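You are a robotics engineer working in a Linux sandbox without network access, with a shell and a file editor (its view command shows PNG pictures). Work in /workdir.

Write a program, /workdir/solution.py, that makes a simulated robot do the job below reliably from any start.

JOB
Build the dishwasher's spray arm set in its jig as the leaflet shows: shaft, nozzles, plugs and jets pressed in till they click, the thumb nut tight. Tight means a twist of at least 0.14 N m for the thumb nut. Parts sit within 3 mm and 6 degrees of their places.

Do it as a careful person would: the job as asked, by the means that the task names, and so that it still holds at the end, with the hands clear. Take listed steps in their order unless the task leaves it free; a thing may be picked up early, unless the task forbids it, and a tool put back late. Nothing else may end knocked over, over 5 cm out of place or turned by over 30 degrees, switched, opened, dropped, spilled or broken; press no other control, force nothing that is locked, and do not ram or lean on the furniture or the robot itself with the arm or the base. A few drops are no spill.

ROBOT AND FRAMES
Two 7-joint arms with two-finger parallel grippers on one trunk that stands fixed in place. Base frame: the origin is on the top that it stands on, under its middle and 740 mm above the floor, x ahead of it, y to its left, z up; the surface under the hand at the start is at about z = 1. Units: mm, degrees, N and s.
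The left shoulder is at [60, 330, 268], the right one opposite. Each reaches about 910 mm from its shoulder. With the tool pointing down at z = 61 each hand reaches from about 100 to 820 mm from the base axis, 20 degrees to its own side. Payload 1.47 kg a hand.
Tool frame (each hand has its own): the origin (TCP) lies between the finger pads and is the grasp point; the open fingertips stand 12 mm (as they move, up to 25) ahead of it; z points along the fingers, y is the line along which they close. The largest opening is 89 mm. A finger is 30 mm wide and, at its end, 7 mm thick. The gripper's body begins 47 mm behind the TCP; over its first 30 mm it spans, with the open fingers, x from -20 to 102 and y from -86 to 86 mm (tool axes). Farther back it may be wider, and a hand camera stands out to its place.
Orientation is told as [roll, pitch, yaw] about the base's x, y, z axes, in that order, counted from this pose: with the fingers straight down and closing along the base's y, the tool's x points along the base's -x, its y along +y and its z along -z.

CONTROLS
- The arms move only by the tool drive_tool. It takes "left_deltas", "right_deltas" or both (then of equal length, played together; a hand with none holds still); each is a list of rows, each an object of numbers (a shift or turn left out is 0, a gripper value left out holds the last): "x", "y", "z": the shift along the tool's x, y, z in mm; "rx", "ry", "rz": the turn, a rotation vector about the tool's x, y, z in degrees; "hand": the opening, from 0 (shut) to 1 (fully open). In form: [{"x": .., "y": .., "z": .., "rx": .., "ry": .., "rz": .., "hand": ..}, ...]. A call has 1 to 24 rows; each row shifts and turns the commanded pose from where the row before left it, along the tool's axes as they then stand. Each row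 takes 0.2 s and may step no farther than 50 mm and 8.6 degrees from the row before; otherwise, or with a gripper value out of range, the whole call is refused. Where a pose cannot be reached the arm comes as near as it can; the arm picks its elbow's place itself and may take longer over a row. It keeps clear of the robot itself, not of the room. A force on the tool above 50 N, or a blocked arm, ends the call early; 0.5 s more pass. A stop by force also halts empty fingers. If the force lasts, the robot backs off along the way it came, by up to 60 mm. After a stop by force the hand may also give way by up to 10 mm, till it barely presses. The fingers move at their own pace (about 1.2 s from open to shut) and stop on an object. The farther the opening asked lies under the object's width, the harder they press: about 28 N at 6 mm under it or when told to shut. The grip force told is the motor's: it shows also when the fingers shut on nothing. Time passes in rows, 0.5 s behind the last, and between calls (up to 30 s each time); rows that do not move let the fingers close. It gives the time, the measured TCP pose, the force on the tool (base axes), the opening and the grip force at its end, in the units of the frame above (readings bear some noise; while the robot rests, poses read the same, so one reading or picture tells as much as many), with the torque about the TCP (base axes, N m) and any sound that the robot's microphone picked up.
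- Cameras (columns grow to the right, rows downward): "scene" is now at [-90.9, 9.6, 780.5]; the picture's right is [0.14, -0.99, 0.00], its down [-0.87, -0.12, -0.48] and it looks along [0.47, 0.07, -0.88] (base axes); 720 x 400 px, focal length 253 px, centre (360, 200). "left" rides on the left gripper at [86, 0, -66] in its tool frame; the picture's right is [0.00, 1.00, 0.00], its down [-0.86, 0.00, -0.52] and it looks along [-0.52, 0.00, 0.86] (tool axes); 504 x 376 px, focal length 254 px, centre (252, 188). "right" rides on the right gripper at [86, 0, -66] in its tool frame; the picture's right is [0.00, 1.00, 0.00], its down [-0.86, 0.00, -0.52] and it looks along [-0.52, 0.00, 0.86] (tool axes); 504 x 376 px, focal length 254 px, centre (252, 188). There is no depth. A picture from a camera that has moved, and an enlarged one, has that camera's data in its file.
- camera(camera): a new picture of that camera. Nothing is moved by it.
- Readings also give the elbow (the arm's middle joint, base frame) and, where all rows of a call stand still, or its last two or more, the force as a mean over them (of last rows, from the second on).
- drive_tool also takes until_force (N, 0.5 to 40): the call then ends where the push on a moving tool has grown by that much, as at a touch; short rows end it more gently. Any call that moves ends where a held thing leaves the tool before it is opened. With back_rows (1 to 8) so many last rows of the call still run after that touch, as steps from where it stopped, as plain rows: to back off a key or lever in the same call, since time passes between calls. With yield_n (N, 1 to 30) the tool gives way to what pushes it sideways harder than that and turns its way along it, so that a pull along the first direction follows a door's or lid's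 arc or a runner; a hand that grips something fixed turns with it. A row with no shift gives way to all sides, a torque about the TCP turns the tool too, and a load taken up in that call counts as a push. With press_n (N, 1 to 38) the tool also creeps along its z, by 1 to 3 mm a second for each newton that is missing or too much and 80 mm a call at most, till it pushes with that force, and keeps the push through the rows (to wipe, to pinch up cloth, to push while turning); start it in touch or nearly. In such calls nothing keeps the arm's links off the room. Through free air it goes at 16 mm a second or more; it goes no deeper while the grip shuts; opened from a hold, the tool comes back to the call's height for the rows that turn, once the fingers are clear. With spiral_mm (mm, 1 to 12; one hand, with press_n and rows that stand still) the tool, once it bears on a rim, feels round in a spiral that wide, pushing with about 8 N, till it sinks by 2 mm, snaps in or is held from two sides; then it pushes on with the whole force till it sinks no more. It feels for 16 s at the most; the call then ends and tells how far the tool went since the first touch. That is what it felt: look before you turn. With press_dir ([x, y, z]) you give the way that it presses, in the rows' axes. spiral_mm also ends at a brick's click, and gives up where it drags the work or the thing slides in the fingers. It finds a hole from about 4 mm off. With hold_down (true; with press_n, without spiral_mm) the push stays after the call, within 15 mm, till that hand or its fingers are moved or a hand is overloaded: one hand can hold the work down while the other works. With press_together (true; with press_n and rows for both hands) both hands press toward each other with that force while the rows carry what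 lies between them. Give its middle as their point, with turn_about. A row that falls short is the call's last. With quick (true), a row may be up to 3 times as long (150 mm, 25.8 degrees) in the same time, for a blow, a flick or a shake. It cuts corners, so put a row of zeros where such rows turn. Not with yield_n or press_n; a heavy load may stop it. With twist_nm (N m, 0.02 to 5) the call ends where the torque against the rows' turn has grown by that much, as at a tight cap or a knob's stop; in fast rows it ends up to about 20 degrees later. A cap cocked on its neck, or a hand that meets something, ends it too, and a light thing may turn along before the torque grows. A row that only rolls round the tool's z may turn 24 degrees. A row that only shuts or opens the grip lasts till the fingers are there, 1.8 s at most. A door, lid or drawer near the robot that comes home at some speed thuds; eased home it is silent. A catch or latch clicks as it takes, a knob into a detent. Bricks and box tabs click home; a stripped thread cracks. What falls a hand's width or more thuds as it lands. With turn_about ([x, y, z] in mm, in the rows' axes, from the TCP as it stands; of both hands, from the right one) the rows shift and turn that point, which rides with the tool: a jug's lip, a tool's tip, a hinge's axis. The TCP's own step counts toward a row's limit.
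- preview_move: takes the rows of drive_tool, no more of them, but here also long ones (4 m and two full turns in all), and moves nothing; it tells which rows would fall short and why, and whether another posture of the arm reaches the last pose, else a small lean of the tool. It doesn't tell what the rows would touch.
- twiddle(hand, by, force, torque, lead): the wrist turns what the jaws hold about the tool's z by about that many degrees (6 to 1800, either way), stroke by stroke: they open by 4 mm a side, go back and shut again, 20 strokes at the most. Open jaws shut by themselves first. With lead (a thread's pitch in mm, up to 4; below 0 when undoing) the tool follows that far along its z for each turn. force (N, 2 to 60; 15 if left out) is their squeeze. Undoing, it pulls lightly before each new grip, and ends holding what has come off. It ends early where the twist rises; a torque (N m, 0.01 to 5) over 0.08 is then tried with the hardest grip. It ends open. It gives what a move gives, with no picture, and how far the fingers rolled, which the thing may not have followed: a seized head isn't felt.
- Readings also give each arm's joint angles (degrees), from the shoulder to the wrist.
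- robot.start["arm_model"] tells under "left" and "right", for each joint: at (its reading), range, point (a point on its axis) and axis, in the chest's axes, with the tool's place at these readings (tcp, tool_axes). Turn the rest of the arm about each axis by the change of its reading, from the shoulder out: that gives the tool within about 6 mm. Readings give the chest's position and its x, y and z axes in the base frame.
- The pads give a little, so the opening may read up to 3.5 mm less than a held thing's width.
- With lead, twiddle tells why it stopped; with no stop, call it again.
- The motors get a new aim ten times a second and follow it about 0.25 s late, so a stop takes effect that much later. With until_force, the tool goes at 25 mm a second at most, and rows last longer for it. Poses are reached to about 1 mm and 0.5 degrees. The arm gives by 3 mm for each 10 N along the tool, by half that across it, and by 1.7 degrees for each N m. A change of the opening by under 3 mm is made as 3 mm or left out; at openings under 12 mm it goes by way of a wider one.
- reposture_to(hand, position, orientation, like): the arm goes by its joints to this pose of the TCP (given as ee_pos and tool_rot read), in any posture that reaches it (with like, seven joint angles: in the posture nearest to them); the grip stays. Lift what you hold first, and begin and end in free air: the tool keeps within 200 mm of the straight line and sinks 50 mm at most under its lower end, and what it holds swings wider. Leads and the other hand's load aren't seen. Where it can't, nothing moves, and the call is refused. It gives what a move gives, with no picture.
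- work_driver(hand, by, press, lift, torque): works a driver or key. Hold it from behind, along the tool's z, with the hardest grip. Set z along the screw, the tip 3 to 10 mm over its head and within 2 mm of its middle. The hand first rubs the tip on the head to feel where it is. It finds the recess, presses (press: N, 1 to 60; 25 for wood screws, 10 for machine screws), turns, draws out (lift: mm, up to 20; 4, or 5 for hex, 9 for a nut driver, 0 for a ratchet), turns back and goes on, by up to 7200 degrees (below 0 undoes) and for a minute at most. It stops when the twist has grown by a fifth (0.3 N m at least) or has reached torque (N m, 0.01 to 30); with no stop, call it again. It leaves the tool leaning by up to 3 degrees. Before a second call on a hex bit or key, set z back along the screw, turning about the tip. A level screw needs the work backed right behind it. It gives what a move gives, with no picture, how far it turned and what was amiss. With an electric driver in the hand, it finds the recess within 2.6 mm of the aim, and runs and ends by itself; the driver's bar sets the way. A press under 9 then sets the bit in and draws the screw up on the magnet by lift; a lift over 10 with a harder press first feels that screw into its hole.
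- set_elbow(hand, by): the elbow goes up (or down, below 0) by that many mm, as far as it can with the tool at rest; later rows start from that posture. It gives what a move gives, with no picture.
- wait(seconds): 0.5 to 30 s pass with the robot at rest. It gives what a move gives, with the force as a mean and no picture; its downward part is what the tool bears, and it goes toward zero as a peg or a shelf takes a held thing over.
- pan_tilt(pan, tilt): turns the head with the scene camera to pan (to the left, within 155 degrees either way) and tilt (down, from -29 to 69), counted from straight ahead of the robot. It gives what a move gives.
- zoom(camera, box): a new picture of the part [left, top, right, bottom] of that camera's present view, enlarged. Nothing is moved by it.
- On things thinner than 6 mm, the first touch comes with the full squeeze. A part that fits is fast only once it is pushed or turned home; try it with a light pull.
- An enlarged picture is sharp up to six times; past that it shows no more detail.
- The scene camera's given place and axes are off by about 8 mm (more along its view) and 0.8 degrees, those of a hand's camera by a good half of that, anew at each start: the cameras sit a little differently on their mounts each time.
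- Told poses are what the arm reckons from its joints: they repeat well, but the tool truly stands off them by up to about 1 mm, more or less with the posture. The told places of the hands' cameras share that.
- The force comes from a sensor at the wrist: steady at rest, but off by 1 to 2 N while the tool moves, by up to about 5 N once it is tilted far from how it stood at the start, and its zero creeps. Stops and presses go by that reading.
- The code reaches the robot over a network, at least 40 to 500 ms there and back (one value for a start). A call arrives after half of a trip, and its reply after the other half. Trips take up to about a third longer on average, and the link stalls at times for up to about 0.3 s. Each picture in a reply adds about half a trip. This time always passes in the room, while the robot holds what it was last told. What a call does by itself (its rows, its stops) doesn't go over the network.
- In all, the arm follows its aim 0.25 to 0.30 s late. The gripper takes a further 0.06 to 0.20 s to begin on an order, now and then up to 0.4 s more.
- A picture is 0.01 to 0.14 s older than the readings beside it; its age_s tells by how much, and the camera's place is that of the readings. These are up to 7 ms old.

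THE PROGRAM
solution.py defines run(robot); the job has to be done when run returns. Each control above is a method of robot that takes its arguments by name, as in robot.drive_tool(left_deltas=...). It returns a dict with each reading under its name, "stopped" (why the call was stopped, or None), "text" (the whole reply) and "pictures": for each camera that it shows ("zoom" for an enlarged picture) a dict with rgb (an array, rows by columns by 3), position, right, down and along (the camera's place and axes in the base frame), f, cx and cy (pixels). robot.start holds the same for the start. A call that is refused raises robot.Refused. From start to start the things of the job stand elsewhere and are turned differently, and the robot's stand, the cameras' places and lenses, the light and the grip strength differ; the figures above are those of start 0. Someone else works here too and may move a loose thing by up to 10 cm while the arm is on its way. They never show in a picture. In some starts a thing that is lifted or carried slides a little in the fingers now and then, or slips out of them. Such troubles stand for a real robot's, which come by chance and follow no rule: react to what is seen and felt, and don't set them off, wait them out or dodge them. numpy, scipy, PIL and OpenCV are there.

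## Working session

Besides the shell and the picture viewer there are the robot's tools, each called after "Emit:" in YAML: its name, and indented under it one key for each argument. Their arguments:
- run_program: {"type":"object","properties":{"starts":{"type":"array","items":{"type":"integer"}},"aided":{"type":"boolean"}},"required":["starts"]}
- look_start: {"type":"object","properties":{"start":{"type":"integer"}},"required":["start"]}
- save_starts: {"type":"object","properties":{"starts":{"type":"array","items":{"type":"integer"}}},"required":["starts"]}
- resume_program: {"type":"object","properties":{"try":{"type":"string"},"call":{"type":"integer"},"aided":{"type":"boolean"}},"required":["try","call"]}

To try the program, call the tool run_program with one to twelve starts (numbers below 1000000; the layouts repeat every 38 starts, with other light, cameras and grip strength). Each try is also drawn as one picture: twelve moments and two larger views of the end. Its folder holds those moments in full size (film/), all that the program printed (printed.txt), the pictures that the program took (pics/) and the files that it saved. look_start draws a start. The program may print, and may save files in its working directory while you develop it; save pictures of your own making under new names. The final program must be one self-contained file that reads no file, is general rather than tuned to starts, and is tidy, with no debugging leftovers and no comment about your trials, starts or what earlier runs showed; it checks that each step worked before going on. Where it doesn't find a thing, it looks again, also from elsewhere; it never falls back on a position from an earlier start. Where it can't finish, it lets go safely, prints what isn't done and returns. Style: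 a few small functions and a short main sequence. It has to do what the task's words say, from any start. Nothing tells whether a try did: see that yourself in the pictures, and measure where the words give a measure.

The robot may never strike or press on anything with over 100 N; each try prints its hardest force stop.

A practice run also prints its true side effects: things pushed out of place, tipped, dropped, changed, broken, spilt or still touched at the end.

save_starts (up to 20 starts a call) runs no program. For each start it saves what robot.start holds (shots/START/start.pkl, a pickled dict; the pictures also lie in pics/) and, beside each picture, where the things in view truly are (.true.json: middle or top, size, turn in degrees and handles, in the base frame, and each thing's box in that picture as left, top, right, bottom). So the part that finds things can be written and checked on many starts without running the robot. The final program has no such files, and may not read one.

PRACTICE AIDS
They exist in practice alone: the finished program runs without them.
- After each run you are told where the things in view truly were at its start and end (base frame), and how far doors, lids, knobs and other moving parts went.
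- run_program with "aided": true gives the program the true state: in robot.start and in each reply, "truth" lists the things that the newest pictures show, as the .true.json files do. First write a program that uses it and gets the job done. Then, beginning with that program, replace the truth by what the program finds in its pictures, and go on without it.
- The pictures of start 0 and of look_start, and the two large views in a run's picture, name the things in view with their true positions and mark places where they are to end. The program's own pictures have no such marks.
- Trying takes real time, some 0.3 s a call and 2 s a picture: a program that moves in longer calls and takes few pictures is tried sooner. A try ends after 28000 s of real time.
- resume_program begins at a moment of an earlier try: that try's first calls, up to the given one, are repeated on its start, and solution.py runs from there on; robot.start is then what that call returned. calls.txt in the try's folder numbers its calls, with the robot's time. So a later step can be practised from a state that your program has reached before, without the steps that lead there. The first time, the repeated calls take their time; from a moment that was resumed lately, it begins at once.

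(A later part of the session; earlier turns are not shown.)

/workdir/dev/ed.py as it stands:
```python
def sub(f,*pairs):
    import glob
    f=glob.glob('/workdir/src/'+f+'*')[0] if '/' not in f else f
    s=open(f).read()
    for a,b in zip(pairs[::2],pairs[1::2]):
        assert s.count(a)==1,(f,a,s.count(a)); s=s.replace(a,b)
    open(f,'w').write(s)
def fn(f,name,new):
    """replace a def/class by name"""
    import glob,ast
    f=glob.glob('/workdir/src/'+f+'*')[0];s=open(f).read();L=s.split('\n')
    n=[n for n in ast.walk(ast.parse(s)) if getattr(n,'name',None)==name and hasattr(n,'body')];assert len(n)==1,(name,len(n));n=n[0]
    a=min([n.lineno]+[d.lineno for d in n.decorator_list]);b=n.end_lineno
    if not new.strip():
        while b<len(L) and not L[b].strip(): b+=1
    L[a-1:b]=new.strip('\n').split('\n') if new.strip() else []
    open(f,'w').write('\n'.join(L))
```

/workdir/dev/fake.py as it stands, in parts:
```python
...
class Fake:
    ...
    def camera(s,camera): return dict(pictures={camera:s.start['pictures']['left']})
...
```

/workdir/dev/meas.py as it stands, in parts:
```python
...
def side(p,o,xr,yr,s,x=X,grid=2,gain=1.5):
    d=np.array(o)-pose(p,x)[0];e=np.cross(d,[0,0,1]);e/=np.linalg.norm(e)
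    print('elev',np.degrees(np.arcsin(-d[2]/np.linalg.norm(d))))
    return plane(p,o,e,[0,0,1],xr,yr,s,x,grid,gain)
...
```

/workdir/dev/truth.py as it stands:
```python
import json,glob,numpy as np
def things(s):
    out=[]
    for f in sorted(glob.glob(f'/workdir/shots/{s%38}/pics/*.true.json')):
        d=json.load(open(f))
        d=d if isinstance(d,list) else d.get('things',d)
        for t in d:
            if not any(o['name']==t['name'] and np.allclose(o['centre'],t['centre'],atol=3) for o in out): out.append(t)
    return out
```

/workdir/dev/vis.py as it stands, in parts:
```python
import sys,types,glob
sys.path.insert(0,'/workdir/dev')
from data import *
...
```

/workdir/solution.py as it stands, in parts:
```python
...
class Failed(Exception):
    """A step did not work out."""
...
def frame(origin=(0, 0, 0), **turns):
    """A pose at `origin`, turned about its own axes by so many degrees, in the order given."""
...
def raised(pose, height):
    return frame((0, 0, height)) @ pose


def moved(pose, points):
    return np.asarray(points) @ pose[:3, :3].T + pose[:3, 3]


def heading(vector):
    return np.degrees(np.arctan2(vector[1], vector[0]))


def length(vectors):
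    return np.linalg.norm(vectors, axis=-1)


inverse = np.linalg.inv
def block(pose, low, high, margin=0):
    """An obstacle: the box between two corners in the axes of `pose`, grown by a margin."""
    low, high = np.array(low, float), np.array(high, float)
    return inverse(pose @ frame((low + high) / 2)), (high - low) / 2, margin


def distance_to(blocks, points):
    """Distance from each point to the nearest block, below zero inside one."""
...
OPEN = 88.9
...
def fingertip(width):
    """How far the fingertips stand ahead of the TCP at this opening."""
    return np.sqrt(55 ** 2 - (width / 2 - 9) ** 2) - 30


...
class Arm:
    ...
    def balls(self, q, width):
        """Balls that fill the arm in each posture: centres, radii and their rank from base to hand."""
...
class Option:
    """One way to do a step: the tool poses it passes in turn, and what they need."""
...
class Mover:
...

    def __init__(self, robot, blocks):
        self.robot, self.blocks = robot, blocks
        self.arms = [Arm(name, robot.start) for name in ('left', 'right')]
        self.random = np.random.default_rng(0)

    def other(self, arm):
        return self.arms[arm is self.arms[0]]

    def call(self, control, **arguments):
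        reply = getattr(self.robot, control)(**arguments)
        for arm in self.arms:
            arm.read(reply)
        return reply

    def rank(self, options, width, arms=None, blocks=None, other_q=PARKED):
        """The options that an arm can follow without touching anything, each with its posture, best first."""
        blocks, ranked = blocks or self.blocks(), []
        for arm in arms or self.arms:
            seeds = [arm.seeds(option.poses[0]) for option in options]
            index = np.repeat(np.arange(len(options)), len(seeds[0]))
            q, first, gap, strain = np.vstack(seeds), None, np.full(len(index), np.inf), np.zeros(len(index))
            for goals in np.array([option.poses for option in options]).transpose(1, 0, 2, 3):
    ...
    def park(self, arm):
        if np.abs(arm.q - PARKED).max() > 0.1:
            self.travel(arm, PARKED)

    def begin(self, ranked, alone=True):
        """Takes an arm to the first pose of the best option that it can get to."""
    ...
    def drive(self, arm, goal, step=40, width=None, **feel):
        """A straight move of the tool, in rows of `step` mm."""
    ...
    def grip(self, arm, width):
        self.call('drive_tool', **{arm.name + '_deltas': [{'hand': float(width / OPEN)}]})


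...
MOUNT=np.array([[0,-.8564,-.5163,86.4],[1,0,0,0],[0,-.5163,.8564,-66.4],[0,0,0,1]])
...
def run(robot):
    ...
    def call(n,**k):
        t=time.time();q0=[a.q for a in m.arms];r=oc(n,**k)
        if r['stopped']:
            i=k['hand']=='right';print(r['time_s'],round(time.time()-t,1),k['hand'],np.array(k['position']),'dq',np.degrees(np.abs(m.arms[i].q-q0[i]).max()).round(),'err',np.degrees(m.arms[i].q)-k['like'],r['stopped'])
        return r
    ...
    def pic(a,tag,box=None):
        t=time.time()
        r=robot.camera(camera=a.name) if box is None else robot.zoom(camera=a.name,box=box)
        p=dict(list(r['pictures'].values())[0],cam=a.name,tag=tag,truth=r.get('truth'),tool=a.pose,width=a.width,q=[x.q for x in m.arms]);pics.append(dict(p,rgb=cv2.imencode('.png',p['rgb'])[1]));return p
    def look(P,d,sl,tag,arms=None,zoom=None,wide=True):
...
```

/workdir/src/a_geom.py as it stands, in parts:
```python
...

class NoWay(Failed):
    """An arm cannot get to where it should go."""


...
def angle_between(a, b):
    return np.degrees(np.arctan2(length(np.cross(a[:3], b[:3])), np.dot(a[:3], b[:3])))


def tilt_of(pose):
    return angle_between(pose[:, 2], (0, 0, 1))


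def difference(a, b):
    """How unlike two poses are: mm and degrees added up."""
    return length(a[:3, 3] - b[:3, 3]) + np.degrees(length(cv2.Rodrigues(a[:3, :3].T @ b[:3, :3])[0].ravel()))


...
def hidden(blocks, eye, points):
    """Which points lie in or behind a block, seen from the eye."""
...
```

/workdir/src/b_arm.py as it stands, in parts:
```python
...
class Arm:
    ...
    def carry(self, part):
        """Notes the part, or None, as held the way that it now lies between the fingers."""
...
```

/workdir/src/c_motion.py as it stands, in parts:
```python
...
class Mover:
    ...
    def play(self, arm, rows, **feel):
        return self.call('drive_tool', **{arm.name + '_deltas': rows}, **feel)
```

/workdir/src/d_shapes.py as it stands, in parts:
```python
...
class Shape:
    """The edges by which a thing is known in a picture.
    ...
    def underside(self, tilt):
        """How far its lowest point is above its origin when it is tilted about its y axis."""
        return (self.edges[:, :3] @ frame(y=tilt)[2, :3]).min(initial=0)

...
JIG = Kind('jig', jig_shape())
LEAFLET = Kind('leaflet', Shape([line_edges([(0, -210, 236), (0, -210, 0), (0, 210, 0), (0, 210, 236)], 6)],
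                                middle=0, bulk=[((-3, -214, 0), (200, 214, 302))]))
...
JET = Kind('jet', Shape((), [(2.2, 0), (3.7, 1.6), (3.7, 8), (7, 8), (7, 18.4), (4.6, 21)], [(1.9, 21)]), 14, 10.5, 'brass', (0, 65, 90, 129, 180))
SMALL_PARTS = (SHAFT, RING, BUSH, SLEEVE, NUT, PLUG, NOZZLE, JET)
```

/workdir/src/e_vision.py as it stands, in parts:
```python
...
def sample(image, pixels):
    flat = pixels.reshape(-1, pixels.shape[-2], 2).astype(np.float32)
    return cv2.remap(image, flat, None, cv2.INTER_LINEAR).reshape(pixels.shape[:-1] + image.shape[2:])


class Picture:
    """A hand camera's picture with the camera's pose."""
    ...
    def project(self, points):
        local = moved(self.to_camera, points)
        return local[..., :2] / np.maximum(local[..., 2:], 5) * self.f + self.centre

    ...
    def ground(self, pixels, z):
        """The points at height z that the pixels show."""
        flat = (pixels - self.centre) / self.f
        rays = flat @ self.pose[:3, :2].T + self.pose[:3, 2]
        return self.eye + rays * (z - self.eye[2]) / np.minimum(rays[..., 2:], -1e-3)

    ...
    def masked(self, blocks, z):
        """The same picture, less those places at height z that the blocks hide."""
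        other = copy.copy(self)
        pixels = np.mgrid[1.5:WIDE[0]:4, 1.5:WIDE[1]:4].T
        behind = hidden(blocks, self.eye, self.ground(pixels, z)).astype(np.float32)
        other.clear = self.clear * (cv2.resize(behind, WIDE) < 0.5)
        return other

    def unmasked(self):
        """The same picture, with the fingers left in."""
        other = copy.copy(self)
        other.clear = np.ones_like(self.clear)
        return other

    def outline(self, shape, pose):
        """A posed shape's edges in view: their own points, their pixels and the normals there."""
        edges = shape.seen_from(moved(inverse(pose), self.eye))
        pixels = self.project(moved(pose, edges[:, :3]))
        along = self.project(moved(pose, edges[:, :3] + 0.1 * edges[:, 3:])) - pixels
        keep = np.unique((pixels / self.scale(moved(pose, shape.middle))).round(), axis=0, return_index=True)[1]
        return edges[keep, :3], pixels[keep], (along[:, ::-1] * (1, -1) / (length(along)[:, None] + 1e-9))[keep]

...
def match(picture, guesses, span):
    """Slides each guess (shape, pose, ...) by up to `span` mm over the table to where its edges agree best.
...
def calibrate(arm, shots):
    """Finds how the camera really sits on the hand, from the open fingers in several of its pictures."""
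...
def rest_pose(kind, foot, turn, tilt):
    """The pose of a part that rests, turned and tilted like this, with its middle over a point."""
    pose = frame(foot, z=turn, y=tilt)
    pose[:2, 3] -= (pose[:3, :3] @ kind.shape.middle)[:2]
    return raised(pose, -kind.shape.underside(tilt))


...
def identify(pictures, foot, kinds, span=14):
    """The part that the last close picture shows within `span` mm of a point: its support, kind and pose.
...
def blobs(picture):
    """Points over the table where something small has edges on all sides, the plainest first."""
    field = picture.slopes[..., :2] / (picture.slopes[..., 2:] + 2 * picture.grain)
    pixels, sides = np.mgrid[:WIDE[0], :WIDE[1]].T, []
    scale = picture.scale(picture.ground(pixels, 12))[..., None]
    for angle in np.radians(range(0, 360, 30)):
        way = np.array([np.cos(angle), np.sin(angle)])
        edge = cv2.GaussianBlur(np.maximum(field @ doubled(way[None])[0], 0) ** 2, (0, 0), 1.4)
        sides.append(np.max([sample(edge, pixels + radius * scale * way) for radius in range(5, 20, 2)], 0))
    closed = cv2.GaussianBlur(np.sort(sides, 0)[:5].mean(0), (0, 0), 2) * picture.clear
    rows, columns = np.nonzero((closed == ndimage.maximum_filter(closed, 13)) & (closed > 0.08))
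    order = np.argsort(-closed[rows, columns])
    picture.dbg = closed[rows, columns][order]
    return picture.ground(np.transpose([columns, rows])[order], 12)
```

```bash
cd /workdir && python3 - <<'E'
import sys;sys.path.insert(0,'dev')
from ed import *
sub('e_','    picture.dbg = closed[rows, columns][order]\n','','(closed > 0.08)','(closed > 0.06)')
fn('e_','seek','''
def seek(picture, shape, poses, span):
    """Finds a long thing within `span` mm of one of the poses; gives its pose, or None if it is not in plain view."""
    matches = match(picture, [(shape, pose) for pose in poses], span)[:3]
    fits = [fit(shape, pose, [picture], (5, 5, 0, 0, 0, 3), 4) for _, _, pose in matches]
    fits = [(pose, support) for pose, support in fits if sample(picture.clear, picture.outline(shape, pose)[1]).mean() > 0.6]
    pose, _ = max(fits, key=lambda result: result[1], default=(None, 0))
    if pose is not None and fit(shape, pose, [picture], (3, 3, 2, 1, 1, 1), 3)[1] > 0.62:
        return pose
    return None
''')
sub('d_','[(0, -210, 236), (0, -210, 0), (0, 210, 0), (0, 210, 236)]','[(0, -210, 120), (0, -210, 0), (0, 210, 0), (0, 210, 120)]',
'SMALL_PARTS = (','LONG_THINGS = (WASH_ARM, RINSE_ARM, NOZZLE_HOLDER, JET_HOLDER)\nSMALL_PARTS = (')
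E
cat > src/f_bench.py <<'E'
# ---------------------------------------------------------------- the bench

FAR = 2000
FOUND = 0.42
TABLE = block(np.eye(4), (-FAR, -FAR, -100), (FAR, FAR, -8))
MAST = [block(np.eye(4), (-110, -50, 0), (70, 50, 105)), block(frame(y=-7), (-35, -25, 0), (25, 25, 800), 10)]
# Measured from the jig: the 2 mm mat under it, then the walls and the next workplace, which the arms keep out of.
MAT = ((-156, -423, -FAR), (174, 423, FAR))
SURROUNDINGS = [((-FAR, 585, 0), (FAR, FAR, FAR)), ((375, -FAR, 0), (FAR, FAR, FAR)), ((-160, -FAR, 0), (400, -470, 25)),
                ((-160, -FAR, 0), (400, -478, 60)), ((-200, -FAR, 0), (400, -700, 130)), ((170, -FAR, 0), (400, -750, 270))]


@dataclass(eq=False)
class Thing:
    kind: Kind
    pose: np.ndarray
    pictures: tuple = ()
    mounted: bool = False

    @property
    def middle(self):
        return moved(self.pose, self.kind.shape.middle)

    def blocks(self, margin=0):
        return [block(self.pose, low, high, margin) for low, high in self.kind.shape.bulk]


class Bench(Mover):
    """Knows what lies where, and looks for what it does not know."""

    def __init__(self, robot):
        super().__init__(robot)
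        self.things, self.room, self.unknown = [], [], []
        self.jig = self.mat = self.spots = self.doubt = None

    def blocks(self, skip=None):
        return [TABLE, *MAST, *self.room, *self.unknown, *self.clutter(skip)]

    def clutter(self, skip=None, margin=0):
        return [each for thing in self.things if thing is not skip for each in thing.blocks(margin)]

    def columns(self):
        return [block(frame(arm.base, z=turn), (-62, -28, 0), (62, 28, 300)) for arm in self.arms for turn in (0, 45, 90, 135)]

    def loose(self, kind):
        return [thing for thing in self.things if thing.kind is kind and not thing.mounted]

    def foot(self, point):
        """The point on the table or the mat that is under this one."""
        return np.array([*point[:2], 2.0 * (distance_to([self.mat], point) < 0)])

    def picture(self, arm, point=None, size=0):
        """The whole view of an arm's camera, or an enlarged one that is `size` mm high around a point."""
        if point is None:
            return Picture(arm, self.robot.camera(camera=arm.name)['pictures'][arm.name])
        lens = self.robot.start['pictures'][arm.name]['f']
        local = moved(inverse(arm.pose @ MOUNT @ arm.camera_error), point)
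        half = WIDE / 2 * np.clip(size * lens / local[2] / WIDE[1], 1 / 6, 0.9)
        centre = np.clip(WIDE / 2 + lens * local[:2] / local[2], half, WIDE - half)
        box = np.round([*centre - half, *centre + half], 1).tolist()
        return Picture(arm, self.robot.zoom(camera=arm.name, box=box)['pictures']['zoom'])

    def blind(self, tool, point, skip=None):
        """How much of the space around a point is hidden from the camera of a tool at this pose."""
        around = point + [(0, 0, -5), (10, 0, 0), (-10, 0, 0), (0, 10, 0), (0, -10, 0)]
        return np.mean(hidden(MAST + self.columns() + self.clutter(skip), (tool @ MOUNT)[:3, 3], around))

    def look(self, point, distance, slants, skip=None):
        """Brings a hand's camera to a new place with a clear view of a point; gives that arm."""
        options = []
        for (rank, slant), turn in itertools.product(enumerate(slants), range(0, 360, 30)):
            tool = frame(point, z=turn, y=slant - 31, x=180) @ frame(-moved(MOUNT, (0, 0, distance)))
            stale = any(difference(tool, arm.pose) < 80 for arm in self.arms)
            options.append(Option([tool], 0.7 * rank + 9 * self.blind(tool, point, skip) + 3 * stale + 0.5 * self.random.random()))
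        return self.begin(self.rank(options, OPEN), OPEN).arm

    def find_jig(self):
        """Looks along the bench for the jig and the leaflet behind it, staying high until they are known."""
        left = self.arms[0]
        centres, radii, _ = left.balls(left.q[None], left.width)
        wall = max(500, (centres[0, :, 1] + radii).max() + 10)
        self.unknown = [block(np.eye(4), low, (FAR, FAR, top)) for low, top in
                        (((150, -FAR, 0), 140), ((580, -FAR, 0), 270), ((720, -FAR, 0), FAR), ((-FAR, wall, 0), FAR))]
        between = np.mean([arm.pose[1, 3] for arm in self.arms])
        for aside in (0, 150, -150, 60, -300, -60):
            point = (350, np.clip(between + aside, -300, 330), 0)
            picture = self.picture(self.look(point, 470, (0, 15, 30)))
            pose = seek(picture, JIG.shape, [frame(point, z=turn) for turn in range(-20, 21)], 280)
            if pose is not None:
                return pose
        raise Failed('the jig was not found')

    def find_leaflet(self):
        guesses = [self.jig.pose @ frame((225, 0, 0), z=turn, y=25) for turn in range(-8, 9)]
        self.unknown = self.unknown[:1] + [block(self.jig.pose @ frame((165, 0, 0), y=25), (0, -280, 0), (200, 280, 310))]
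        for ahead in (130, 150, 110, 90):
            picture = self.picture(self.look(moved(self.jig.pose, (ahead, 0, 0)), 400, (0, 15, 30)))
            pose = seek(picture, LEAFLET.shape, guesses, 60)
            if pose is not None:
                self.things.append(Thing(LEAFLET, pose))
                self.unknown.pop()
                return

    def survey(self):
        """Calibrates the cameras, finds the jig and looks over the whole workplace around it."""
        for arm in self.arms:
            calibrate(arm, [self.robot.start['pictures'][arm.name]])
        self.jig = Thing(JIG, self.find_jig(), mounted=True)
        self.things.append(self.jig)
        origin = frame(self.jig.pose[:3, 3])
        self.mat, self.room = block(origin, *MAT), [block(origin, *corners) for corners in SURROUNDINGS]
        self.find_leaflet()
        self.spots = np.mgrid[10:origin[0, 3] + 350:20, origin[1, 3] - 455:origin[1, 3] + 570:20, 12:13].reshape(3, -1).T
        self.doubt = np.ones(len(self.spots))
        for _ in range(8):
            self.explore()
        self.find(SHAFT)
        self.unknown.pop(0)

    def explore(self):
        """Looks at the piece of the table that is least known."""
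        self.doubt *= np.where(distance_to(MAST + self.columns() + self.jig.blocks(), self.spots) < 0, 0.5, 1)
        self.doubt *= distance_to([each for thing in self.loose(LEAFLET) for each in thing.blocks()], self.spots) > 0
        nearness = np.exp(-(length(self.spots[::3, None] - self.spots) / 130) ** 2)
        best = np.argmax(nearness @ self.doubt)
        self.doubt *= 1 - 0.5 * nearness[best]
        try:
            self.scan(self.look(self.spots[3 * best] * (1, 1, 0), 340, (0, 15, 30, 45)))
        except NoWay:
            pass

    def scan(self, arm):
        """Adds the things that are new in the view of an arm's camera."""
        centres, radii, rank = arm.balls(arm.q[None], arm.width)
        own = [block(frame(centre), (0, 0, 0), (0, 0, 0), 0.75 * radius) for centre, radius in zip(centres[0, rank < 4], radii)]
        behind = block(np.eye(4), (-FAR, -FAR, 0), (-40, FAR, 30))
        wide = self.picture(arm).masked([behind, *own, *self.columns(), *MAST, *self.room], 12)
        centre = wide.ground(WIDE / 2, 2)
        for kind in LONG_THINGS:
            if not any(thing.kind is kind for thing in self.things):
                guesses = [frame(centre, z=turn) for turn in np.arange(-90, 90, 1.5)]
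                pose = seek(wide.masked(self.clutter(), 18), kind.shape, guesses, 260)
                self.things += [Thing(kind, pose)] if pose is not None else []
        wide = wide.masked(self.clutter(margin=3), 12)
        seen = sample(cv2.erode(wide.clear, np.ones((9, 9)), borderValue=0), wide.project(self.spots))
        self.doubt *= 1 - 0.95 * seen * np.exp(-(length(self.spots - centre) / 330) ** 4)
        for point in blobs(wide)[:16]:
            if not hidden(self.clutter(margin=3), wide.eye, point):
                close = self.picture(arm, point, 100)
                support, kind, pose = identify([close], self.foot(point), SMALL_PARTS, 16)
                if support > FOUND and distance_to(self.clutter(), moved(pose, kind.shape.middle)) > 0:
                    self.things.append(Thing(kind, pose, (close,)))

    def find(self, kind):
        """A loose part of this kind, the one nearest to the hand that is at work."""
        for _ in range(24):
            if self.loose(kind):
                hand = min((arm.pose[:3, 3] for arm in self.arms), key=lambda place: place[2])
                return min(self.loose(kind), key=lambda thing: length(thing.middle - hand) + 10 * tilt_of(thing.pose))
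            self.explore()
        raise Missing(f'no {kind.name} was found')

    def forget(self, thing):
        """Notes that a thing is no longer where it was, and is most likely near there."""
        self.things = [other for other in self.things if other is not thing]
        self.doubt += 0.03 + 4 * np.exp(-(length((self.spots - thing.middle)[:, :2]) / 110) ** 2)

    def refresh(self, arm, thing):
        """Takes a loose thing's pose from a new picture; tells whether it is still there."""
        if thing.kind in LONG_THINGS:
            picture = self.picture(arm).masked(self.clutter(thing), thing.middle[2])
            guess = match(picture, [(thing.kind.shape, thing.pose @ frame(z=turn)) for turn in (-1, 0, 1)], 12)[0][2]
            pose, support = fit(thing.kind.shape, guess, [picture], (3, 3, 0.3, 0.1, 0.1, 2), 3)
        else:
            picture = self.picture(arm, thing.middle, 90)
            kinds = (PLUG, SLEEVE) if thing.kind.colour == 'black' else (thing.kind,)
            support, kind, pose = identify([*thing.pictures, picture], self.foot(thing.middle), kinds)
            support *= kind is thing.kind
        if support > FOUND:
            thing.pose, thing.pictures = pose, (*thing.pictures[-1:], picture)
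        return support > FOUND


E
python3 - <<'E'
import sys;sys.path.insert(0,'/workdir/dev')
from ed import *
sub('a_','''class NoWay(Failed):''','''class Missing(Failed):
    """A part is nowhere to be seen."""


class NoWay(Failed):''')
sub('c_','''    def __init__(self, robot, blocks):
        self.robot, self.blocks = robot, blocks
''','''    def __init__(self, robot):
        self.robot = robot
''','''    def other(self, arm):''','''    def blocks(self):
        raise NotImplementedError

    def other(self, arm):''')
E
cat > src/g_job.py <<'E'
# ---------------------------------------------------------------- taking and putting down

HOVER = 55
ROOM = 14


def grasp(kind, lean, tilts):
    """The tool's pose in a part's axes, leaning so far and clear of the table at each tilt of the part."""
    pad = frame((0, 0, kind.grip + 5), y=lean, x=180)
    for tilt in tilts:
        up = frame(y=tilt)[2, :3]
        spare = min(moved(pad, [(10, 0, 0), (-10, 0, 0)]) @ up) - 5 - kind.shape.underside(tilt)
        pad[:3, 3] += max(0, 1.5 - spare) * up
    return pad @ frame((0, 0, 5 - fingertip(kind.width)))


def grasps(part, straight):
    """Tool poses that take a part, with their costs: along its axis, or in any way that lets it be put down better."""
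    kind, tilt = part.kind, tilt_of(part.pose)
    if tilt < 20:
        turns = range(0, 360, 180 if kind in LONG_THINGS else 15)
        leans = (0,) if straight else (0, -12, 12, -24, 24, -38, -52)
        return [(part.pose @ frame(z=turn) @ grasp(kind, lean, [0]), abs(lean) / 15) for turn in turns for lean in leans]
    lying, after = frame(part.pose[:3, 3], z=heading(part.pose[:, 2]), y=tilt), 0 if tilt < 110 else 90
    leans = [] if straight else [lean for lean in range(-150, -25, 5) if max(abs(lean + tilt), abs(lean + after)) < 68]
    return [(lying @ grasp(kind, lean, [tilt, after]) @ frame(z=flip), abs(lean + 90) / 10) for lean in leans for flip in (0, 180)]


def backed(pose, distance=HOVER):
    return pose @ frame((0, 0, -distance))


def approach(bench, part, arms):
    """Brings an open hand in front of a part, if it can one of `arms` and straight; gives the arm and its grasp."""
    for _ in range(4):
        for straight, room in ((True, ROOM), (True, 7), (False, ROOM), (False, 7)):
            options = [Option([backed(pose), backed(pose, 25), pose], cost + 6 * bench.blind(backed(pose), part.middle, part))
                       for pose, cost in grasps(part, straight)]
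            ranked = bench.rank(options, part.kind.width + room, arms if straight else None, bench.blocks(part))
            if ranked:
                break
        else:
            break
        arm = bench.begin(ranked, part.kind.width + room).arm
        bench.call('wait', seconds=0.5)
        if bench.refresh(arm, part):
            poses = [pose for pose, _ in grasps(part, straight) if difference(backed(pose), arm.pose) < 12]
            if poses:
                return arm, min(poses, key=lambda pose: difference(backed(pose), arm.pose))
        elif not bench.refresh(bench.look(part.middle, 230, (35, 20, 50), part), part):
            break
    bench.forget(part)
    raise Failed(f'the {part.kind.name} is not where it was seen, or out of reach')


def pick(bench, part, arms):
    """Takes a part up from the table; gives the arm that holds it."""
    arm, pose = approach(bench, part, arms)
    bench.drive(arm, backed(pose, HOVER - 8))
    bench.drive(arm, pose, 5, until_force=8)
    if difference(arm.pose, pose) < 4:
        bench.grip(arm, 0)
    if abs(arm.width - part.kind.width + 0.7) > 2.2:
        bench.grip(arm, part.kind.width + 7)
        bench.drive(arm, backed(pose))
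        bench.forget(part)
        raise Failed(f'the fingers missed the {part.kind.name}')
    bench.things.remove(part)
    arm.carry(part)
    bench.drive(arm, raised(backed(pose, HOVER - 15), 20), 15)
    return arm


def check_hold(bench, arm, picture):
    """Finds in a picture how the part really sits between the fingers."""
    shape, view = arm.held.kind.shape, picture.unmasked()
    tips = picture.tool @ frame((0, 0, fingertip(arm.width) - 5))
    pose = picture.tool @ frame((0, -moved(arm.hold, (0, 0, arm.held.kind.grip))[1], 0)) @ arm.hold
    pose, support = fit(shape, pose, [view], (1.5, 0.3, 0.7, 0.3, 2, 1), 2.5, tips)
    arm.hold = inverse(picture.tool) @ pose
    return support


def release(bench, arm, room=8):
    """Opens the fingers a little and draws them back; gives the part where they left it."""
    part = arm.held
    part.pose, part.pictures = arm.pose @ arm.hold, ()
    bench.things.append(part)
    arm.carry(None)
    bench.grip(arm, part.kind.width + room)
    bench.drive(arm, raised(backed(arm.pose), 5), 20)
    return part


def free_spots(bench, kind, arms):
    """Level places on the table with room for a part and for one of the arms to come straight down on it."""
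    spots, blocks = bench.spots, bench.blocks()[1:] + bench.columns()
    room = np.minimum(distance_to(blocks, spots), distance_to(blocks, spots + (0, 0, 180)) - 40)
    reach = np.min([np.abs(length(spots - arm.base) - 450) for arm in arms], 0)
    merit = np.minimum(room, 70) - 0.2 * reach + 20 * (distance_to([bench.mat], spots) < 0) - 30 * np.minimum(bench.doubt, 1)
    merit[(np.abs(distance_to([bench.mat], spots)) < 25) | (room < 20 + kind.width / 2) | (reach > 260)] = -np.inf
    for _ in range(8):
        if merit.max() > -np.inf:
            best = spots[merit.argmax()]
            yield bench.foot(best), -merit.max() / 30
            merit[length(spots - best) < 70] = -np.inf


def put_down(bench, arm, arms):
    """Puts the held part on a free spot: upright if the grip allows it, else on its side."""
    kind, back = arm.held.kind, -inverse(arm.hold)[:3, 2]
    tilt = 0 if angle_between(back, (0, 0, 1)) < 80 else 90
    hold = arm.hold @ frame(z=heading(-back) if tilt else 0)
    options = []
    for (spot, cost), turn in itertools.product(free_spots(bench, kind, arms), range(0, 360, 30)):
        pose = rest_pose(kind, spot, turn, tilt) @ inverse(hold)
        if distance_to(bench.blocks()[1:] + bench.columns(), moved(pose, np.array(arm.load)[:, :3])).min() > 15:
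            options.append(Option([raised(pose, 50), pose, raised(backed(pose), 5)], cost))
    pose = bench.begin(bench.rank(options, kind.width + 8, [arm])).poses[1]
    bench.drive(arm, raised(pose, 6), 15)
    bench.drive(arm, raised(pose, -2), 0.6, until_force=3)
    release(bench, arm)


# ---------------------------------------------------------------- mounting

SHAFT_END = Shape((), [(6, 92), (6, 107), (4, 107), (4, 123)])


@dataclass
class Seat:
    """Where a kind of part belongs in the axes of the thing that takes it, and how far it slides in or on."""
    kind: Kind
    base: Thing
    place: tuple
    depth: float

    def tool(self, hold, near):
        """The tool's pose with the held part at home, turned as little as may be from the pose `near`."""
        home = self.base.pose @ frame(self.place)
        turn = heading((inverse(home) @ near @ hold)[:, 0])
        return home @ frame(z=round(turn / self.kind.symmetry) * self.kind.symmetry) @ inverse(hold)

    def lowest(self, tool):
        """That pose, raised to keep the palm off the shaft's end."""
        return raised(tool, max(0, self.base.pose[2, 3] + 80.5 - tool[2, 3]) * (self.base.kind is SHAFT))


def ways_in(bench, seat, hold, arms=None):
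    """The ways to bring a held part from where its seat is in view down onto it, best first."""
    options, mouth = [], moved(seat.base.pose, seat.place) + (0, 0, seat.depth + 5)
    for turn in range(0, 360, max(seat.kind.symmetry, 30)):
        home = seat.tool(hold, frame(z=turn, x=180))
        for aside in (-70, 70) if seat.kind in LONG_THINGS else (0,):
            above = raised(home, seat.depth + 35) @ frame((0, aside, 0))
            options.append(Option([above, raised(home, seat.depth), seat.lowest(home)], 6 * bench.blind(above, mouth, seat.base)))
    return bench.rank(options, seat.kind.width + 8, arms)


def locate(bench, seat, picture, held):
    """Takes the pose of the thing that has the seat from a picture."""
    base, mouth = seat.base, seat.base.pose @ frame(seat.place) @ frame((0, 0, seat.depth))
    shape = SHAFT_END if base.kind is SHAFT else base.kind.shape
    view = picture.masked(bench.clutter(base) + held.blocks(), mouth[2, 3] - 10 * (base.kind is not WASH_ARM and base.kind is not RINSE_ARM))
    pose, support = fit(shape, base.pose, [view], (2, 2, 0.3, 0, 0, base.kind is not SHAFT), 4, mouth)
    base.pose = pose
    return support


def line_up(bench, arm, seat):
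    """Brings the held part just over the mouth of its seat; gives the tool's pose with the part at home."""
    bench.begin(ways_in(bench, seat, arm.hold, [arm]))
    bench.call('wait', seconds=0.5)
    mouth, foot = moved(seat.base.pose, seat.place) + (0, 0, seat.depth), (arm.pose @ arm.hold)[:3, 3]
    if seat.kind in LONG_THINGS:
        check_hold(bench, arm, bench.picture(arm))
        picture = bench.picture(arm, mouth, 70)
    else:
        picture = bench.picture(arm, (mouth + foot) / 2, 110)
        check_hold(bench, arm, picture)
    locate(bench, seat, picture, Thing(seat.kind, arm.pose @ arm.hold))
    home = seat.tool(arm.hold, arm.pose)
    bench.drive(arm, raised(home, seat.depth + 10), 20)
    bench.drive(arm, raised(home, seat.depth + 3), 3)
    return home


def push_in(bench, arm, seat):
    """Presses the held part into its seat till it clicks."""
    for _ in range(3):
        home = line_up(bench, arm, seat)
        replies = [bench.drive(arm, raised(home, -2), 0.7, yield_n=1, until_force=8)]
        if 'snap' not in str(replies[-1].get('heard')):
            replies.append(bench.drive(arm, raised(arm.pose, -23), 1, yield_n=1, until_force=30))
        if 'snap' not in str(replies[-1].get('heard')):
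            replies.append(bench.play(arm, [{'z': 0}] * 3, press_n=28, spiral_mm=2))
        if 'snap' in str(replies[-1].get('heard')):
            return release(bench, arm)
        bench.drive(arm, raised(home, seat.depth + 20), 5)
    raise Failed(f'the {seat.kind.name} did not click in')


def slide_on(bench, arm, seat):
    """Threads the held part onto the shaft, as far as the hand can follow it."""
    home = line_up(bench, arm, seat)
    goal = seat.lowest(home)
    bench.drive(arm, raised(home, seat.depth - 20), 1.5, yield_n=1, until_force=8)
    bench.drive(arm, goal, 3, yield_n=2, until_force=8)
    return release(bench, arm)


def screw_on(bench, arm, seat):
    """Sets the nut on the thread and turns it tight."""
    home = line_up(bench, arm, seat)
    bench.drive(arm, raised(home, seat.depth - 5), 0.7, yield_n=1, until_force=5)
    part = arm.held
    arm.carry(None)
    for _ in range(5):
        reply = bench.call('twiddle', hand=arm.name, by=1800, force=15, torque=0.22, lead=1.25)
        if reply['stopped']:
            break
    arm.held = part
    return release(bench, arm)


def mount(bench, action, seat):
    """Fetches a part and mounts it, trying again when something goes amiss; gives the mounted part."""
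    arms = [arm for arm in bench.arms if ways_in(bench, seat, inverse(grasp(seat.kind, 0, [0])), [arm])]
    for _ in range(10):
        try:
            for arm in bench.arms:
                if arm.held:
                    put_down(bench, arm, arms)
            arm = pick(bench, bench.find(seat.kind), arms)
            if arm in arms and tilt_of(arm.hold) > 173:
                part = action(bench, arm, seat)
                part.pose, part.mounted = seat.base.pose @ frame(seat.place), True
                return part
        except Missing:
            raise
        except Failed as failure:
            print(f'Trying again: {failure}')
    raise Failed(f'the {seat.kind.name} could not be mounted')


def build(bench):
    def onto_shaft(kind, height, action=slide_on):
        return mount(bench, action, Seat(kind, shaft, (0, 0, height), SHAFT.shape.height - height))

    def into_holes(kind, bar, holes):
        for hole in holes:
            mount(bench, push_in, Seat(kind, bar, (0, hole, bar.kind.shape.height - 8), 8))

    shaft = mount(bench, push_in, Seat(SHAFT, bench.jig, (0, 0, 14), 12))
    onto_shaft(RING, 20)
    onto_shaft(BUSH, 28)
    wash_arm = onto_shaft(WASH_ARM, 38)
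    into_holes(PLUG, wash_arm, (-167, 167))
    into_holes(NOZZLE, wash_arm, (-45, 45, -85, 85, -125, 125))
    onto_shaft(SLEEVE, 58)
    rinse_arm = onto_shaft(RINSE_ARM, 82)
    into_holes(JET, rinse_arm, (-75, -165, 75, 165))
    onto_shaft(BUSH, 98)
    onto_shaft(NUT, 108, screw_on)


def run(robot):
    bench = Bench(robot)
    try:
        bench.survey()
        build(bench)
    except Failed as failure:
        print(f'Not done: {failure}')
    for arm in bench.arms:
        bench.park(arm)
E
cat > dev/trace.py <<'E'


# ======== DEV TRACE
import pickle as _pk, time as _tm, traceback as _tb
np.set_printoptions(suppress=True, precision=1, linewidth=250)
_LOG=[];_REC=[];_T=[0]
def _log(*a): _LOG.append(f'{len(_REC):4d} {_T[0]:6.1f} '+' '.join(map(str,a)))
def _six(a,b=None):
    d=a if b is None else a@inverse(b);return f"{a[:3,3]-(0 if b is None else b[:3,3])} r{Rotation.from_matrix(d[:3,:3]).as_rotvec(degrees=True)}"
class _Proxy:
    def __init__(s,r): s._r=r;s.start=r.start;s.Refused=r.Refused
    def __getattr__(s,n):
        def f(**k):
            try: r=getattr(s._r,n)(**k)
            except s.Refused as e: _REC.append((n,k,str(e)));_log('   REFUSED',n,str(e)[:200]);raise
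            keep=dict(r);keep['pictures']={c:dict(p,rgb=cv2.imencode('.png',p['rgb'])[1]) for c,p in r.get('pictures',{}).items() if n in('camera','zoom')}
            _REC.append((n,k,keep));_T[0]=r.get('time_s',_T[0])
            h=k.get('hand') or ('left' if 'left_deltas' in k else 'right');x={a:b for a,b in k.items() if a not in('left_deltas','right_deltas','position','orientation','like','hand','seconds','camera','box')}
            if 'left_ee_pos' in r:
                extra=[l[:150] for l in r['text'].split('\n') if not l.startswith(('left_','right_','chest','head pan','time_s','left joints','right joints'))]
                extra=' | '.join(extra).replace('the force on the tool changed by as much as was asked','FORCE').split('; the commanded')[0]
                if x or extra or 'hand' in str(k.get(h+'_deltas')): _log('     ',n[:5],h[0],x or '',np.array(r[h+'_ee_pos']),np.array(r[h+'_tool_rot']),'F',np.array(r[h+'_force']),'w',r[h+'_grip_width'],extra)
            return r
        return f
def _wrap(owner,name,before=None,after=None):
    g=owner if isinstance(owner,dict) else None;f=g[name] if g else getattr(owner,name)
    def w(*a,**k):
        m=before(*a,**k) if before else None
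        r=f(*a,**k)
        if after: after(m,r,*a,**k)
        return r
    g.__setitem__(name,w) if g else setattr(owner,name,w)
_G=globals()
def _th(t): return f'{t.kind.name}{t.middle.round().astype(int)}t{tilt_of(t.pose):.0f}'
_wrap(_G,'calibrate',None,lambda m,r,a,*x:_log('cal',a.name,round(r,2),_six(a.camera_error)))
_wrap(Bench,'scan',lambda b,a:(len(b.things),len(_REC)),lambda m,r,b,a:_log('scan',a.name,a.pose[:3,3].round(),'pics',len(_REC)-m[1],*[_th(t) for t in b.things[m[0]:]]))
_wrap(Bench,'refresh',lambda b,a,t:t.middle,lambda m,r,b,a,t:_log('  refresh',a.name,r,_th(t),t.middle-m))
_wrap(_G,'mount',lambda b,ac,s:_log('MOUNT',s.kind.name,s.place))
_wrap(_G,'put_down',lambda b,a,*x:_log('  PUTDOWN',a.name,a.held.kind.name,round(180-tilt_of(a.hold))))
_wrap(_G,'check_hold',lambda b,a,*x:a.hold,lambda m,r,b,a,*x:_log('  hold',r and round(r,2),_six(a.hold,m),'at',a.hold[:3,3]))
_wrap(_G,'locate',lambda b,s,*x:s.base.pose@frame(s.place),lambda m,r,b,s,*x:_log('  locate',r and round(r,2),_six(s.base.pose@frame(s.place),m),'at',moved(s.base.pose,s.place)))
_wrap(_G,'line_up',None,lambda m,r,b,a,s:_log('  home',r[:3,3],'now',a.pose[:3,3]))
_print=print
def print(*a): _log('PRINT',*a);_print(*[str(x)[:110] for x in a])
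_run=run
def run(robot):
    t=_tm.time();c=_tm.process_time()
    try: _run(_Proxy(robot))
    except Exception: _log(_tb.format_exc());_print(_tb.format_exc()[-400:])
    _print('real',round(_tm.time()-t),'cpu',round(_tm.process_time()-c),'calls',len(_REC))
    open('log.txt','w').write('\n'.join(_LOG)+'\n');_pk.dump((robot.start,_REC),open('rec.pkl','wb'))
E
cat > dev/mk.sh <<'E'
cd /workdir; cat src/*.py dev/trace.py "$@" > solution.py; python3 -c "import solution"; wc -l src/*.py | tail -1
E
python3 - <<'E'
import sys;sys.path.insert(0,'/workdir/dev')
from ed import *
sub('f_','''    def blocks(self, skip=None):
        return [TABLE''','''    def call(self, control, **arguments):
        reply = super().call(control, **arguments)
        for arm in self.arms:
            part = arm.held
            if part and arm.width < 0.5 * part.kind.width:
                part.pose = arm.pose @ arm.hold
                arm.carry(None)
                self.forget(part)
                raise Failed(f'the {part.kind.name} slipped out of the fingers')
        return reply

    def blocks(self, skip=None):
        return [TABLE''')
E
sh dev/mk.sh
```

```text
 1250 total
```

Emit:
run_program:
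  starts: [0,2]
  aided: true

```text
start 0: the program ran to its end; ended at 0 s after 0 calls; force stops 0; side effects: none; picture: runs/015_start0/film.png
truly, at the start (base frame, mm): seal ring middle [529.0, -311.0, 6.0], turned 58.0 degrees; bearing bush middle [518.0, 10.0, 7.0], turned 95.0 degrees; bearing bush middle [251.0, -132.0, 7.0], turned 85.0 degrees; spacer sleeve middle [159.0, -113.0, 12.0], turned -77.0 degrees; wash arm middle [274.0, 103.0, 12.0], turned -88.0 degrees; rinse arm middle [461.0, 132.0, 10.0], turned -94.0 degrees; arm shaft middle [494.0, -186.0, 64.0], turned 48.0 degrees; flush plug middle [498.0, 498.0, 13.0], turned -82.0 degrees; flush plug middle [541.0, 553.0, 13.0], turned 170.0 degrees; wash nozzle middle [303.0, 355.0, 13.0], turned -81.0 degrees; wash nozzle middle [518.0, 351.0, 13.0], turned 98.0 degrees; wash nozzle middle [305.0, 521.0, 13.0], turned -53.0 degrees; wash nozzle middle [603.0, 411.0, 11.0], turned 142.0 degrees; rinse jet middle [440.0, -124.0, 13.0], turned 57.0 degrees; rinse jet middle [399.0, -172.0, 13.0], turned -16.0 degrees; rinse jet middle [548.0, -122.0, 11.0], turned 82.0 degrees
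truly, at the end (base frame, mm): seal ring middle [529.0, -311.0, 6.0], turned 58.0 degrees; bearing bush middle [518.0, 10.0, 7.0], turned 95.0 degrees; bearing bush middle [251.0, -132.0, 7.0], turned 85.0 degrees; spacer sleeve middle [159.0, -113.0, 12.0], turned -77.0 degrees; wash arm middle [274.0, 103.0, 12.0], turned -88.0 degrees; rinse arm middle [461.0, 132.0, 10.0], turned -94.0 degrees; arm shaft middle [494.0, -186.0, 64.0], turned 48.0 degrees; flush plug middle [498.0, 498.0, 13.0], turned -82.0 degrees; flush plug middle [541.0, 553.0, 13.0], turned 170.0 degrees; wash nozzle middle [303.0, 355.0, 13.0], turned -81.0 degrees; wash nozzle middle [518.0, 351.0, 13.0], turned 98.0 degrees; wash nozzle middle [305.0, 521.0, 13.0], turned -53.0 degrees; wash nozzle middle [603.0, 411.0, 11.0], turned 142.0 degrees; rinse jet middle [440.0, -124.0, 13.0], turned 57.0 degrees; rinse jet middle [399.0, -172.0, 13.0], turned -16.0 degrees; rinse jet middle [548.0, -122.0, 11.0], turned 82.0 degrees
 skip) + 3 * stale + 0.5 * self.random.random()))
                                                   ~~~~~~~~~~^^^^^^^^^^^^^^^^^^^
  File "solution.py", line 857, in blind
    around = point + [(0, 0, -5), (10, 0, 0), (-10, 0, 0), (0, 10, 0), (0, -10, 0)]
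             ~~~~~~^~~~~~~~~~~~~~~~~~~~~~~~~~~~~~~~~~~~~~~~~~~~~~~~~~~~~~~~~~~~~~~~
TypeError: can only concatenate tuple (not "list") to tuple

real 1 cpu 1 calls 0

start 2: the program ran to its end; ended at 0 s after 0 calls; force stops 0; side effects: none; picture: runs/015_start2/film.png
truly, at the start (base frame, mm): seal ring middle [218.0, -20.0, 6.0], turned -76.0 degrees; bearing bush middle [622.0, 51.0, 5.0], turned -67.0 degrees; bearing bush middle [462.0, -116.0, 7.0], turned -53.0 degrees; spacer sleeve middle [272.0, 24.0, 14.0], turned 100.0 degrees; wash arm middle [284.0, 303.0, 12.0], turned -90.0 degrees; rinse arm middle [471.0, 343.0, 10.0], turned 92.0 degrees; arm shaft middle [133.0, 209.0, 62.0], turned 111.0 degrees; flush plug middle [297.0, 619.0, 13.0], turned 63.0 degrees; flush plug middle [134.0, 568.0, 11.0], turned -113.0 degrees; wash nozzle middle [134.0, 492.0, 11.0], turned -142.0 degrees; wash nozzle middle [195.0, 557.0, 11.0], turned 61.0 degrees; wash nozzle middle [225.0, 431.0, 13.0], turned -48.0 degrees; wash nozzle middle [348.0, 794.0, 8.0], turned 173.0 degrees; wash nozzle middle [265.0, 582.0, 13.0], turned 113.0 degrees; wash nozzle middle [534.0, 634.0, 13.0], turned -134.0 degrees; rinse jet middle [191.0, -44.0, 7.0], turned -100.0 degrees
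truly, at the end (base frame, mm): seal ring middle [218.0, -20.0, 6.0], turned -76.0 degrees; bearing bush middle [622.0, 51.0, 5.0], turned -67.0 degrees; bearing bush middle [462.0, -116.0, 7.0], turned -53.0 degrees; spacer sleeve middle [272.0, 24.0, 14.0], turned 100.0 degrees; wash arm middle [284.0, 303.0, 12.0], turned -90.0 degrees; rinse arm middle [471.0, 343.0, 10.0], turned 92.0 degrees; arm shaft middle [133.0, 209.0, 62.0], turned 111.0 degrees; flush plug middle [297.0, 619.0, 13.0], turned 63.0 degrees; flush plug middle [134.0, 568.0, 11.0], turned -113.0 degrees; wash nozzle middle [134.0, 492.0, 11.0], turned -142.0 degrees; wash nozzle middle [195.0, 557.0, 11.0], turned 61.0 degrees; wash nozzle middle [225.0, 431.0, 13.0], turned -48.0 degrees; wash nozzle middle [348.0, 794.0, 8.0], turned 173.0 degrees; wash nozzle middle [265.0, 582.0, 13.0], turned 113.0 degrees; wash nozzle middle [534.0, 634.0, 13.0], turned -134.0 degrees; rinse jet middle [191.0, -44.0, 7.0], turned -100.0 degrees
 skip) + 3 * stale + 0.5 * self.random.random()))
                                                   ~~~~~~~~~~^^^^^^^^^^^^^^^^^^^
  File "solution.py", line 857, in blind
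    around = point + [(0, 0, -5), (10, 0, 0), (-10, 0, 0), (0, 10, 0), (0, -10, 0)]
             ~~~~~~^~~~~~~~~~~~~~~~~~~~~~~~~~~~~~~~~~~~~~~~~~~~~~~~~~~~~~~~~~~~~~~~
TypeError: can only concatenate tuple (not "list") to tuple

real 1 cpu 1 calls 0
```

```bash
cd /workdir && wc -l src/*.py && python3 - <<'E'
import sys;sys.path.insert(0,'/workdir/dev')
from ed import *
sub('f_','around = point + [(0, 0, -5), (10, 0, 0), (-10, 0, 0), (0, 10, 0), (0, -10, 0)]','around = np.add(point, [(0, 0, -5), (10, 0, 0), (-10, 0, 0), (0, 10, 0), (0, -10, 0)])')
from truth import *
import collections
for s in range(0,38,6): print(s,dict(collections.Counter(t['name'] for t in things(s))))
print(things(2)[:30:4])
E
```

```text
  102 src/a_geom.py
  127 src/b_arm.py
  158 src/c_motion.py
  137 src/d_shapes.py
  257 src/e_vision.py
  194 src/f_bench.py
  275 src/g_job.py
 1250 total
0 {'seal ring': 1, 'bearing bush': 2, 'spacer sleeve': 1, 'wash arm': 1, 'rinse arm': 1, 'arm shaft': 1, 'flush plug': 2, 'wash nozzle': 4, 'rinse jet': 3}
6 {'seal ring': 1, 'bearing bush': 2, 'spacer sleeve': 1, 'wash arm': 1, 'rinse arm': 1, 'arm shaft': 1, 'flush plug': 2, 'wash nozzle': 6, 'rinse jet': 1}
12 {'seal ring': 1, 'bearing bush': 2, 'spacer sleeve': 1, 'wash arm': 1, 'rinse arm': 1, 'arm shaft': 1, 'flush plug': 2, 'wash nozzle': 4, 'rinse jet': 2, 'thumb nut': 1}
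18 {'seal ring': 1, 'bearing bush': 2, 'spacer sleeve': 1, 'wash arm': 1, 'rinse arm': 1, 'arm shaft': 1, 'flush plug': 1, 'wash nozzle': 5, 'rinse jet': 2, 'thumb nut': 1}
24 {'seal ring': 1, 'bearing bush': 2, 'spacer sleeve': 1, 'wash arm': 1, 'rinse arm': 1, 'arm shaft': 1, 'flush plug': 2, 'wash nozzle': 1, 'rinse jet': 3, 'thumb nut': 1, 'spray arm jig': 1, 'leaflet': 1}
30 {'seal ring': 1, 'bearing bush': 2, 'spacer sleeve': 1, 'wash arm': 1, 'rinse arm': 1, 'arm shaft': 1, 'flush plug': 2, 'wash nozzle': 5, 'rinse jet': 2}
36 {'seal ring': 1, 'bearing bush': 2, 'spacer sleeve': 1, 'wash arm': 1, 'rinse arm': 1, 'arm shaft': 1, 'flush plug': 2, 'wash nozzle': 6, 'rinse jet': 1}
[{'name': 'seal ring', 'centre': [218.0, -20.0, 6.0], 'size': [29.0, 28.0, 8.0], 'yaw': -76.0, 'tilt': 0, 'foot_top_z': [2.0, 10.0]}, {'name': 'wash arm', 'centre': [284.0, 303.0, 12.0], 'size': [380.0, 50.0, 20.0], 'yaw': -90.0, 'tilt': 0, 'foot_top_z': [2.0, 22.0], 'box': [0, 203, 131, 230]}, {'name': 'flush plug', 'centre': [134.0, 568.0, 11.0], 'size': [21.0, 21.0, 22.0], 'yaw': -113.0, 'tilt': 0, 'foot_top_z': [0.0, 22.0], 'box': [142, 135, 158, 150]}, {'name': 'wash nozzle', 'centre': [348.0, 794.0, 8.0], 'size': [16.0, 16.0, 22.0], 'yaw': 173.0, 'tilt': 90, 'foot_top_z': [-2.0, 17.0], 'box': [276, 234, 287, 243]}]
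```

```bash
cd /workdir && sh dev/mk.sh; python3 -m pyflakes solution.py 2>&1 | head
```

```text
 1250 total
python3.13: No module named pyflakes
```

Emit:
run_program:
  starts: [0]
  aided: true

```text
start 0: the program ran to its end; ended at 631 s after 286 calls; force stops 0; side effects: none; picture: runs/016_start0/film.png
truly, at the start (base frame, mm): seal ring middle [529.0, -311.0, 6.0], turned 58.0 degrees; bearing bush middle [518.0, 10.0, 7.0], turned 95.0 degrees; bearing bush middle [251.0, -132.0, 7.0], turned 85.0 degrees; spacer sleeve middle [159.0, -113.0, 12.0], turned -77.0 degrees; wash arm middle [274.0, 103.0, 12.0], turned -88.0 degrees; rinse arm middle [461.0, 132.0, 10.0], turned -94.0 degrees; arm shaft middle [494.0, -186.0, 64.0], turned 48.0 degrees; flush plug middle [498.0, 498.0, 13.0], turned -82.0 degrees; flush plug middle [541.0, 553.0, 13.0], turned 170.0 degrees; wash nozzle middle [303.0, 355.0, 13.0], turned -81.0 degrees; wash nozzle middle [518.0, 351.0, 13.0], turned 98.0 degrees; wash nozzle middle [305.0, 521.0, 13.0], turned -53.0 degrees; wash nozzle middle [603.0, 411.0, 11.0], turned 142.0 degrees; rinse jet middle [440.0, -124.0, 13.0], turned 57.0 degrees; rinse jet middle [399.0, -172.0, 13.0], turned -16.0 degrees; rinse jet middle [548.0, -122.0, 11.0], turned 82.0 degrees
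truly, at the end (base frame, mm): bearing bush middle [251.0, -132.0, 7.0], turned 85.0 degrees; spacer sleeve middle [159.0, -113.0, 12.0], turned -77.0 degrees; wash arm middle [274.0, 103.0, 12.0], turned -88.0 degrees; rinse arm middle [461.0, 132.0, 10.0], turned -94.0 degrees; arm shaft middle [369.0, 130.0, 76.0], turned 91.0 degrees; flush plug middle [498.0, 498.0, 13.0], turned -82.0 degrees; flush plug middle [541.0, 553.0, 13.0], turned 170.0 degrees; wash nozzle middle [303.0, 355.0, 13.0], turned -81.0 degrees; wash nozzle middle [518.0, 351.0, 13.0], turned 98.0 degrees; wash nozzle middle [107.0, 242.0, 11.0], turned -116.0 degrees; wash nozzle middle [231.0, 411.0, 13.0], turned -54.0 degrees; wash nozzle middle [305.0, 521.0, 13.0], turned -53.0 degrees; wash nozzle middle [603.0, 411.0, 11.0], turned 142.0 degrees; rinse jet middle [138.0, 46.0, 11.0], turned 108.0 degrees; thumb nut middle [117.0, -4.0, 9.0], turned -114.0 degrees
Trying again: the fingers missed the wash arm
Trying again: the fingers missed the wash arm
Trying again: the fingers missed the wash arm
Trying again: the fingers missed the wash arm
Trying again: the fingers missed the wash arm
Trying again: the fingers missed the wash arm
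Trying again: the fingers missed the wash arm
Trying again: the fingers missed the wash arm
Trying again: the fingers missed the wash arm
Trying again: the fingers missed the wash arm
Not done: the wash arm could not be mounted
real 759 cpu 269 calls 286
```

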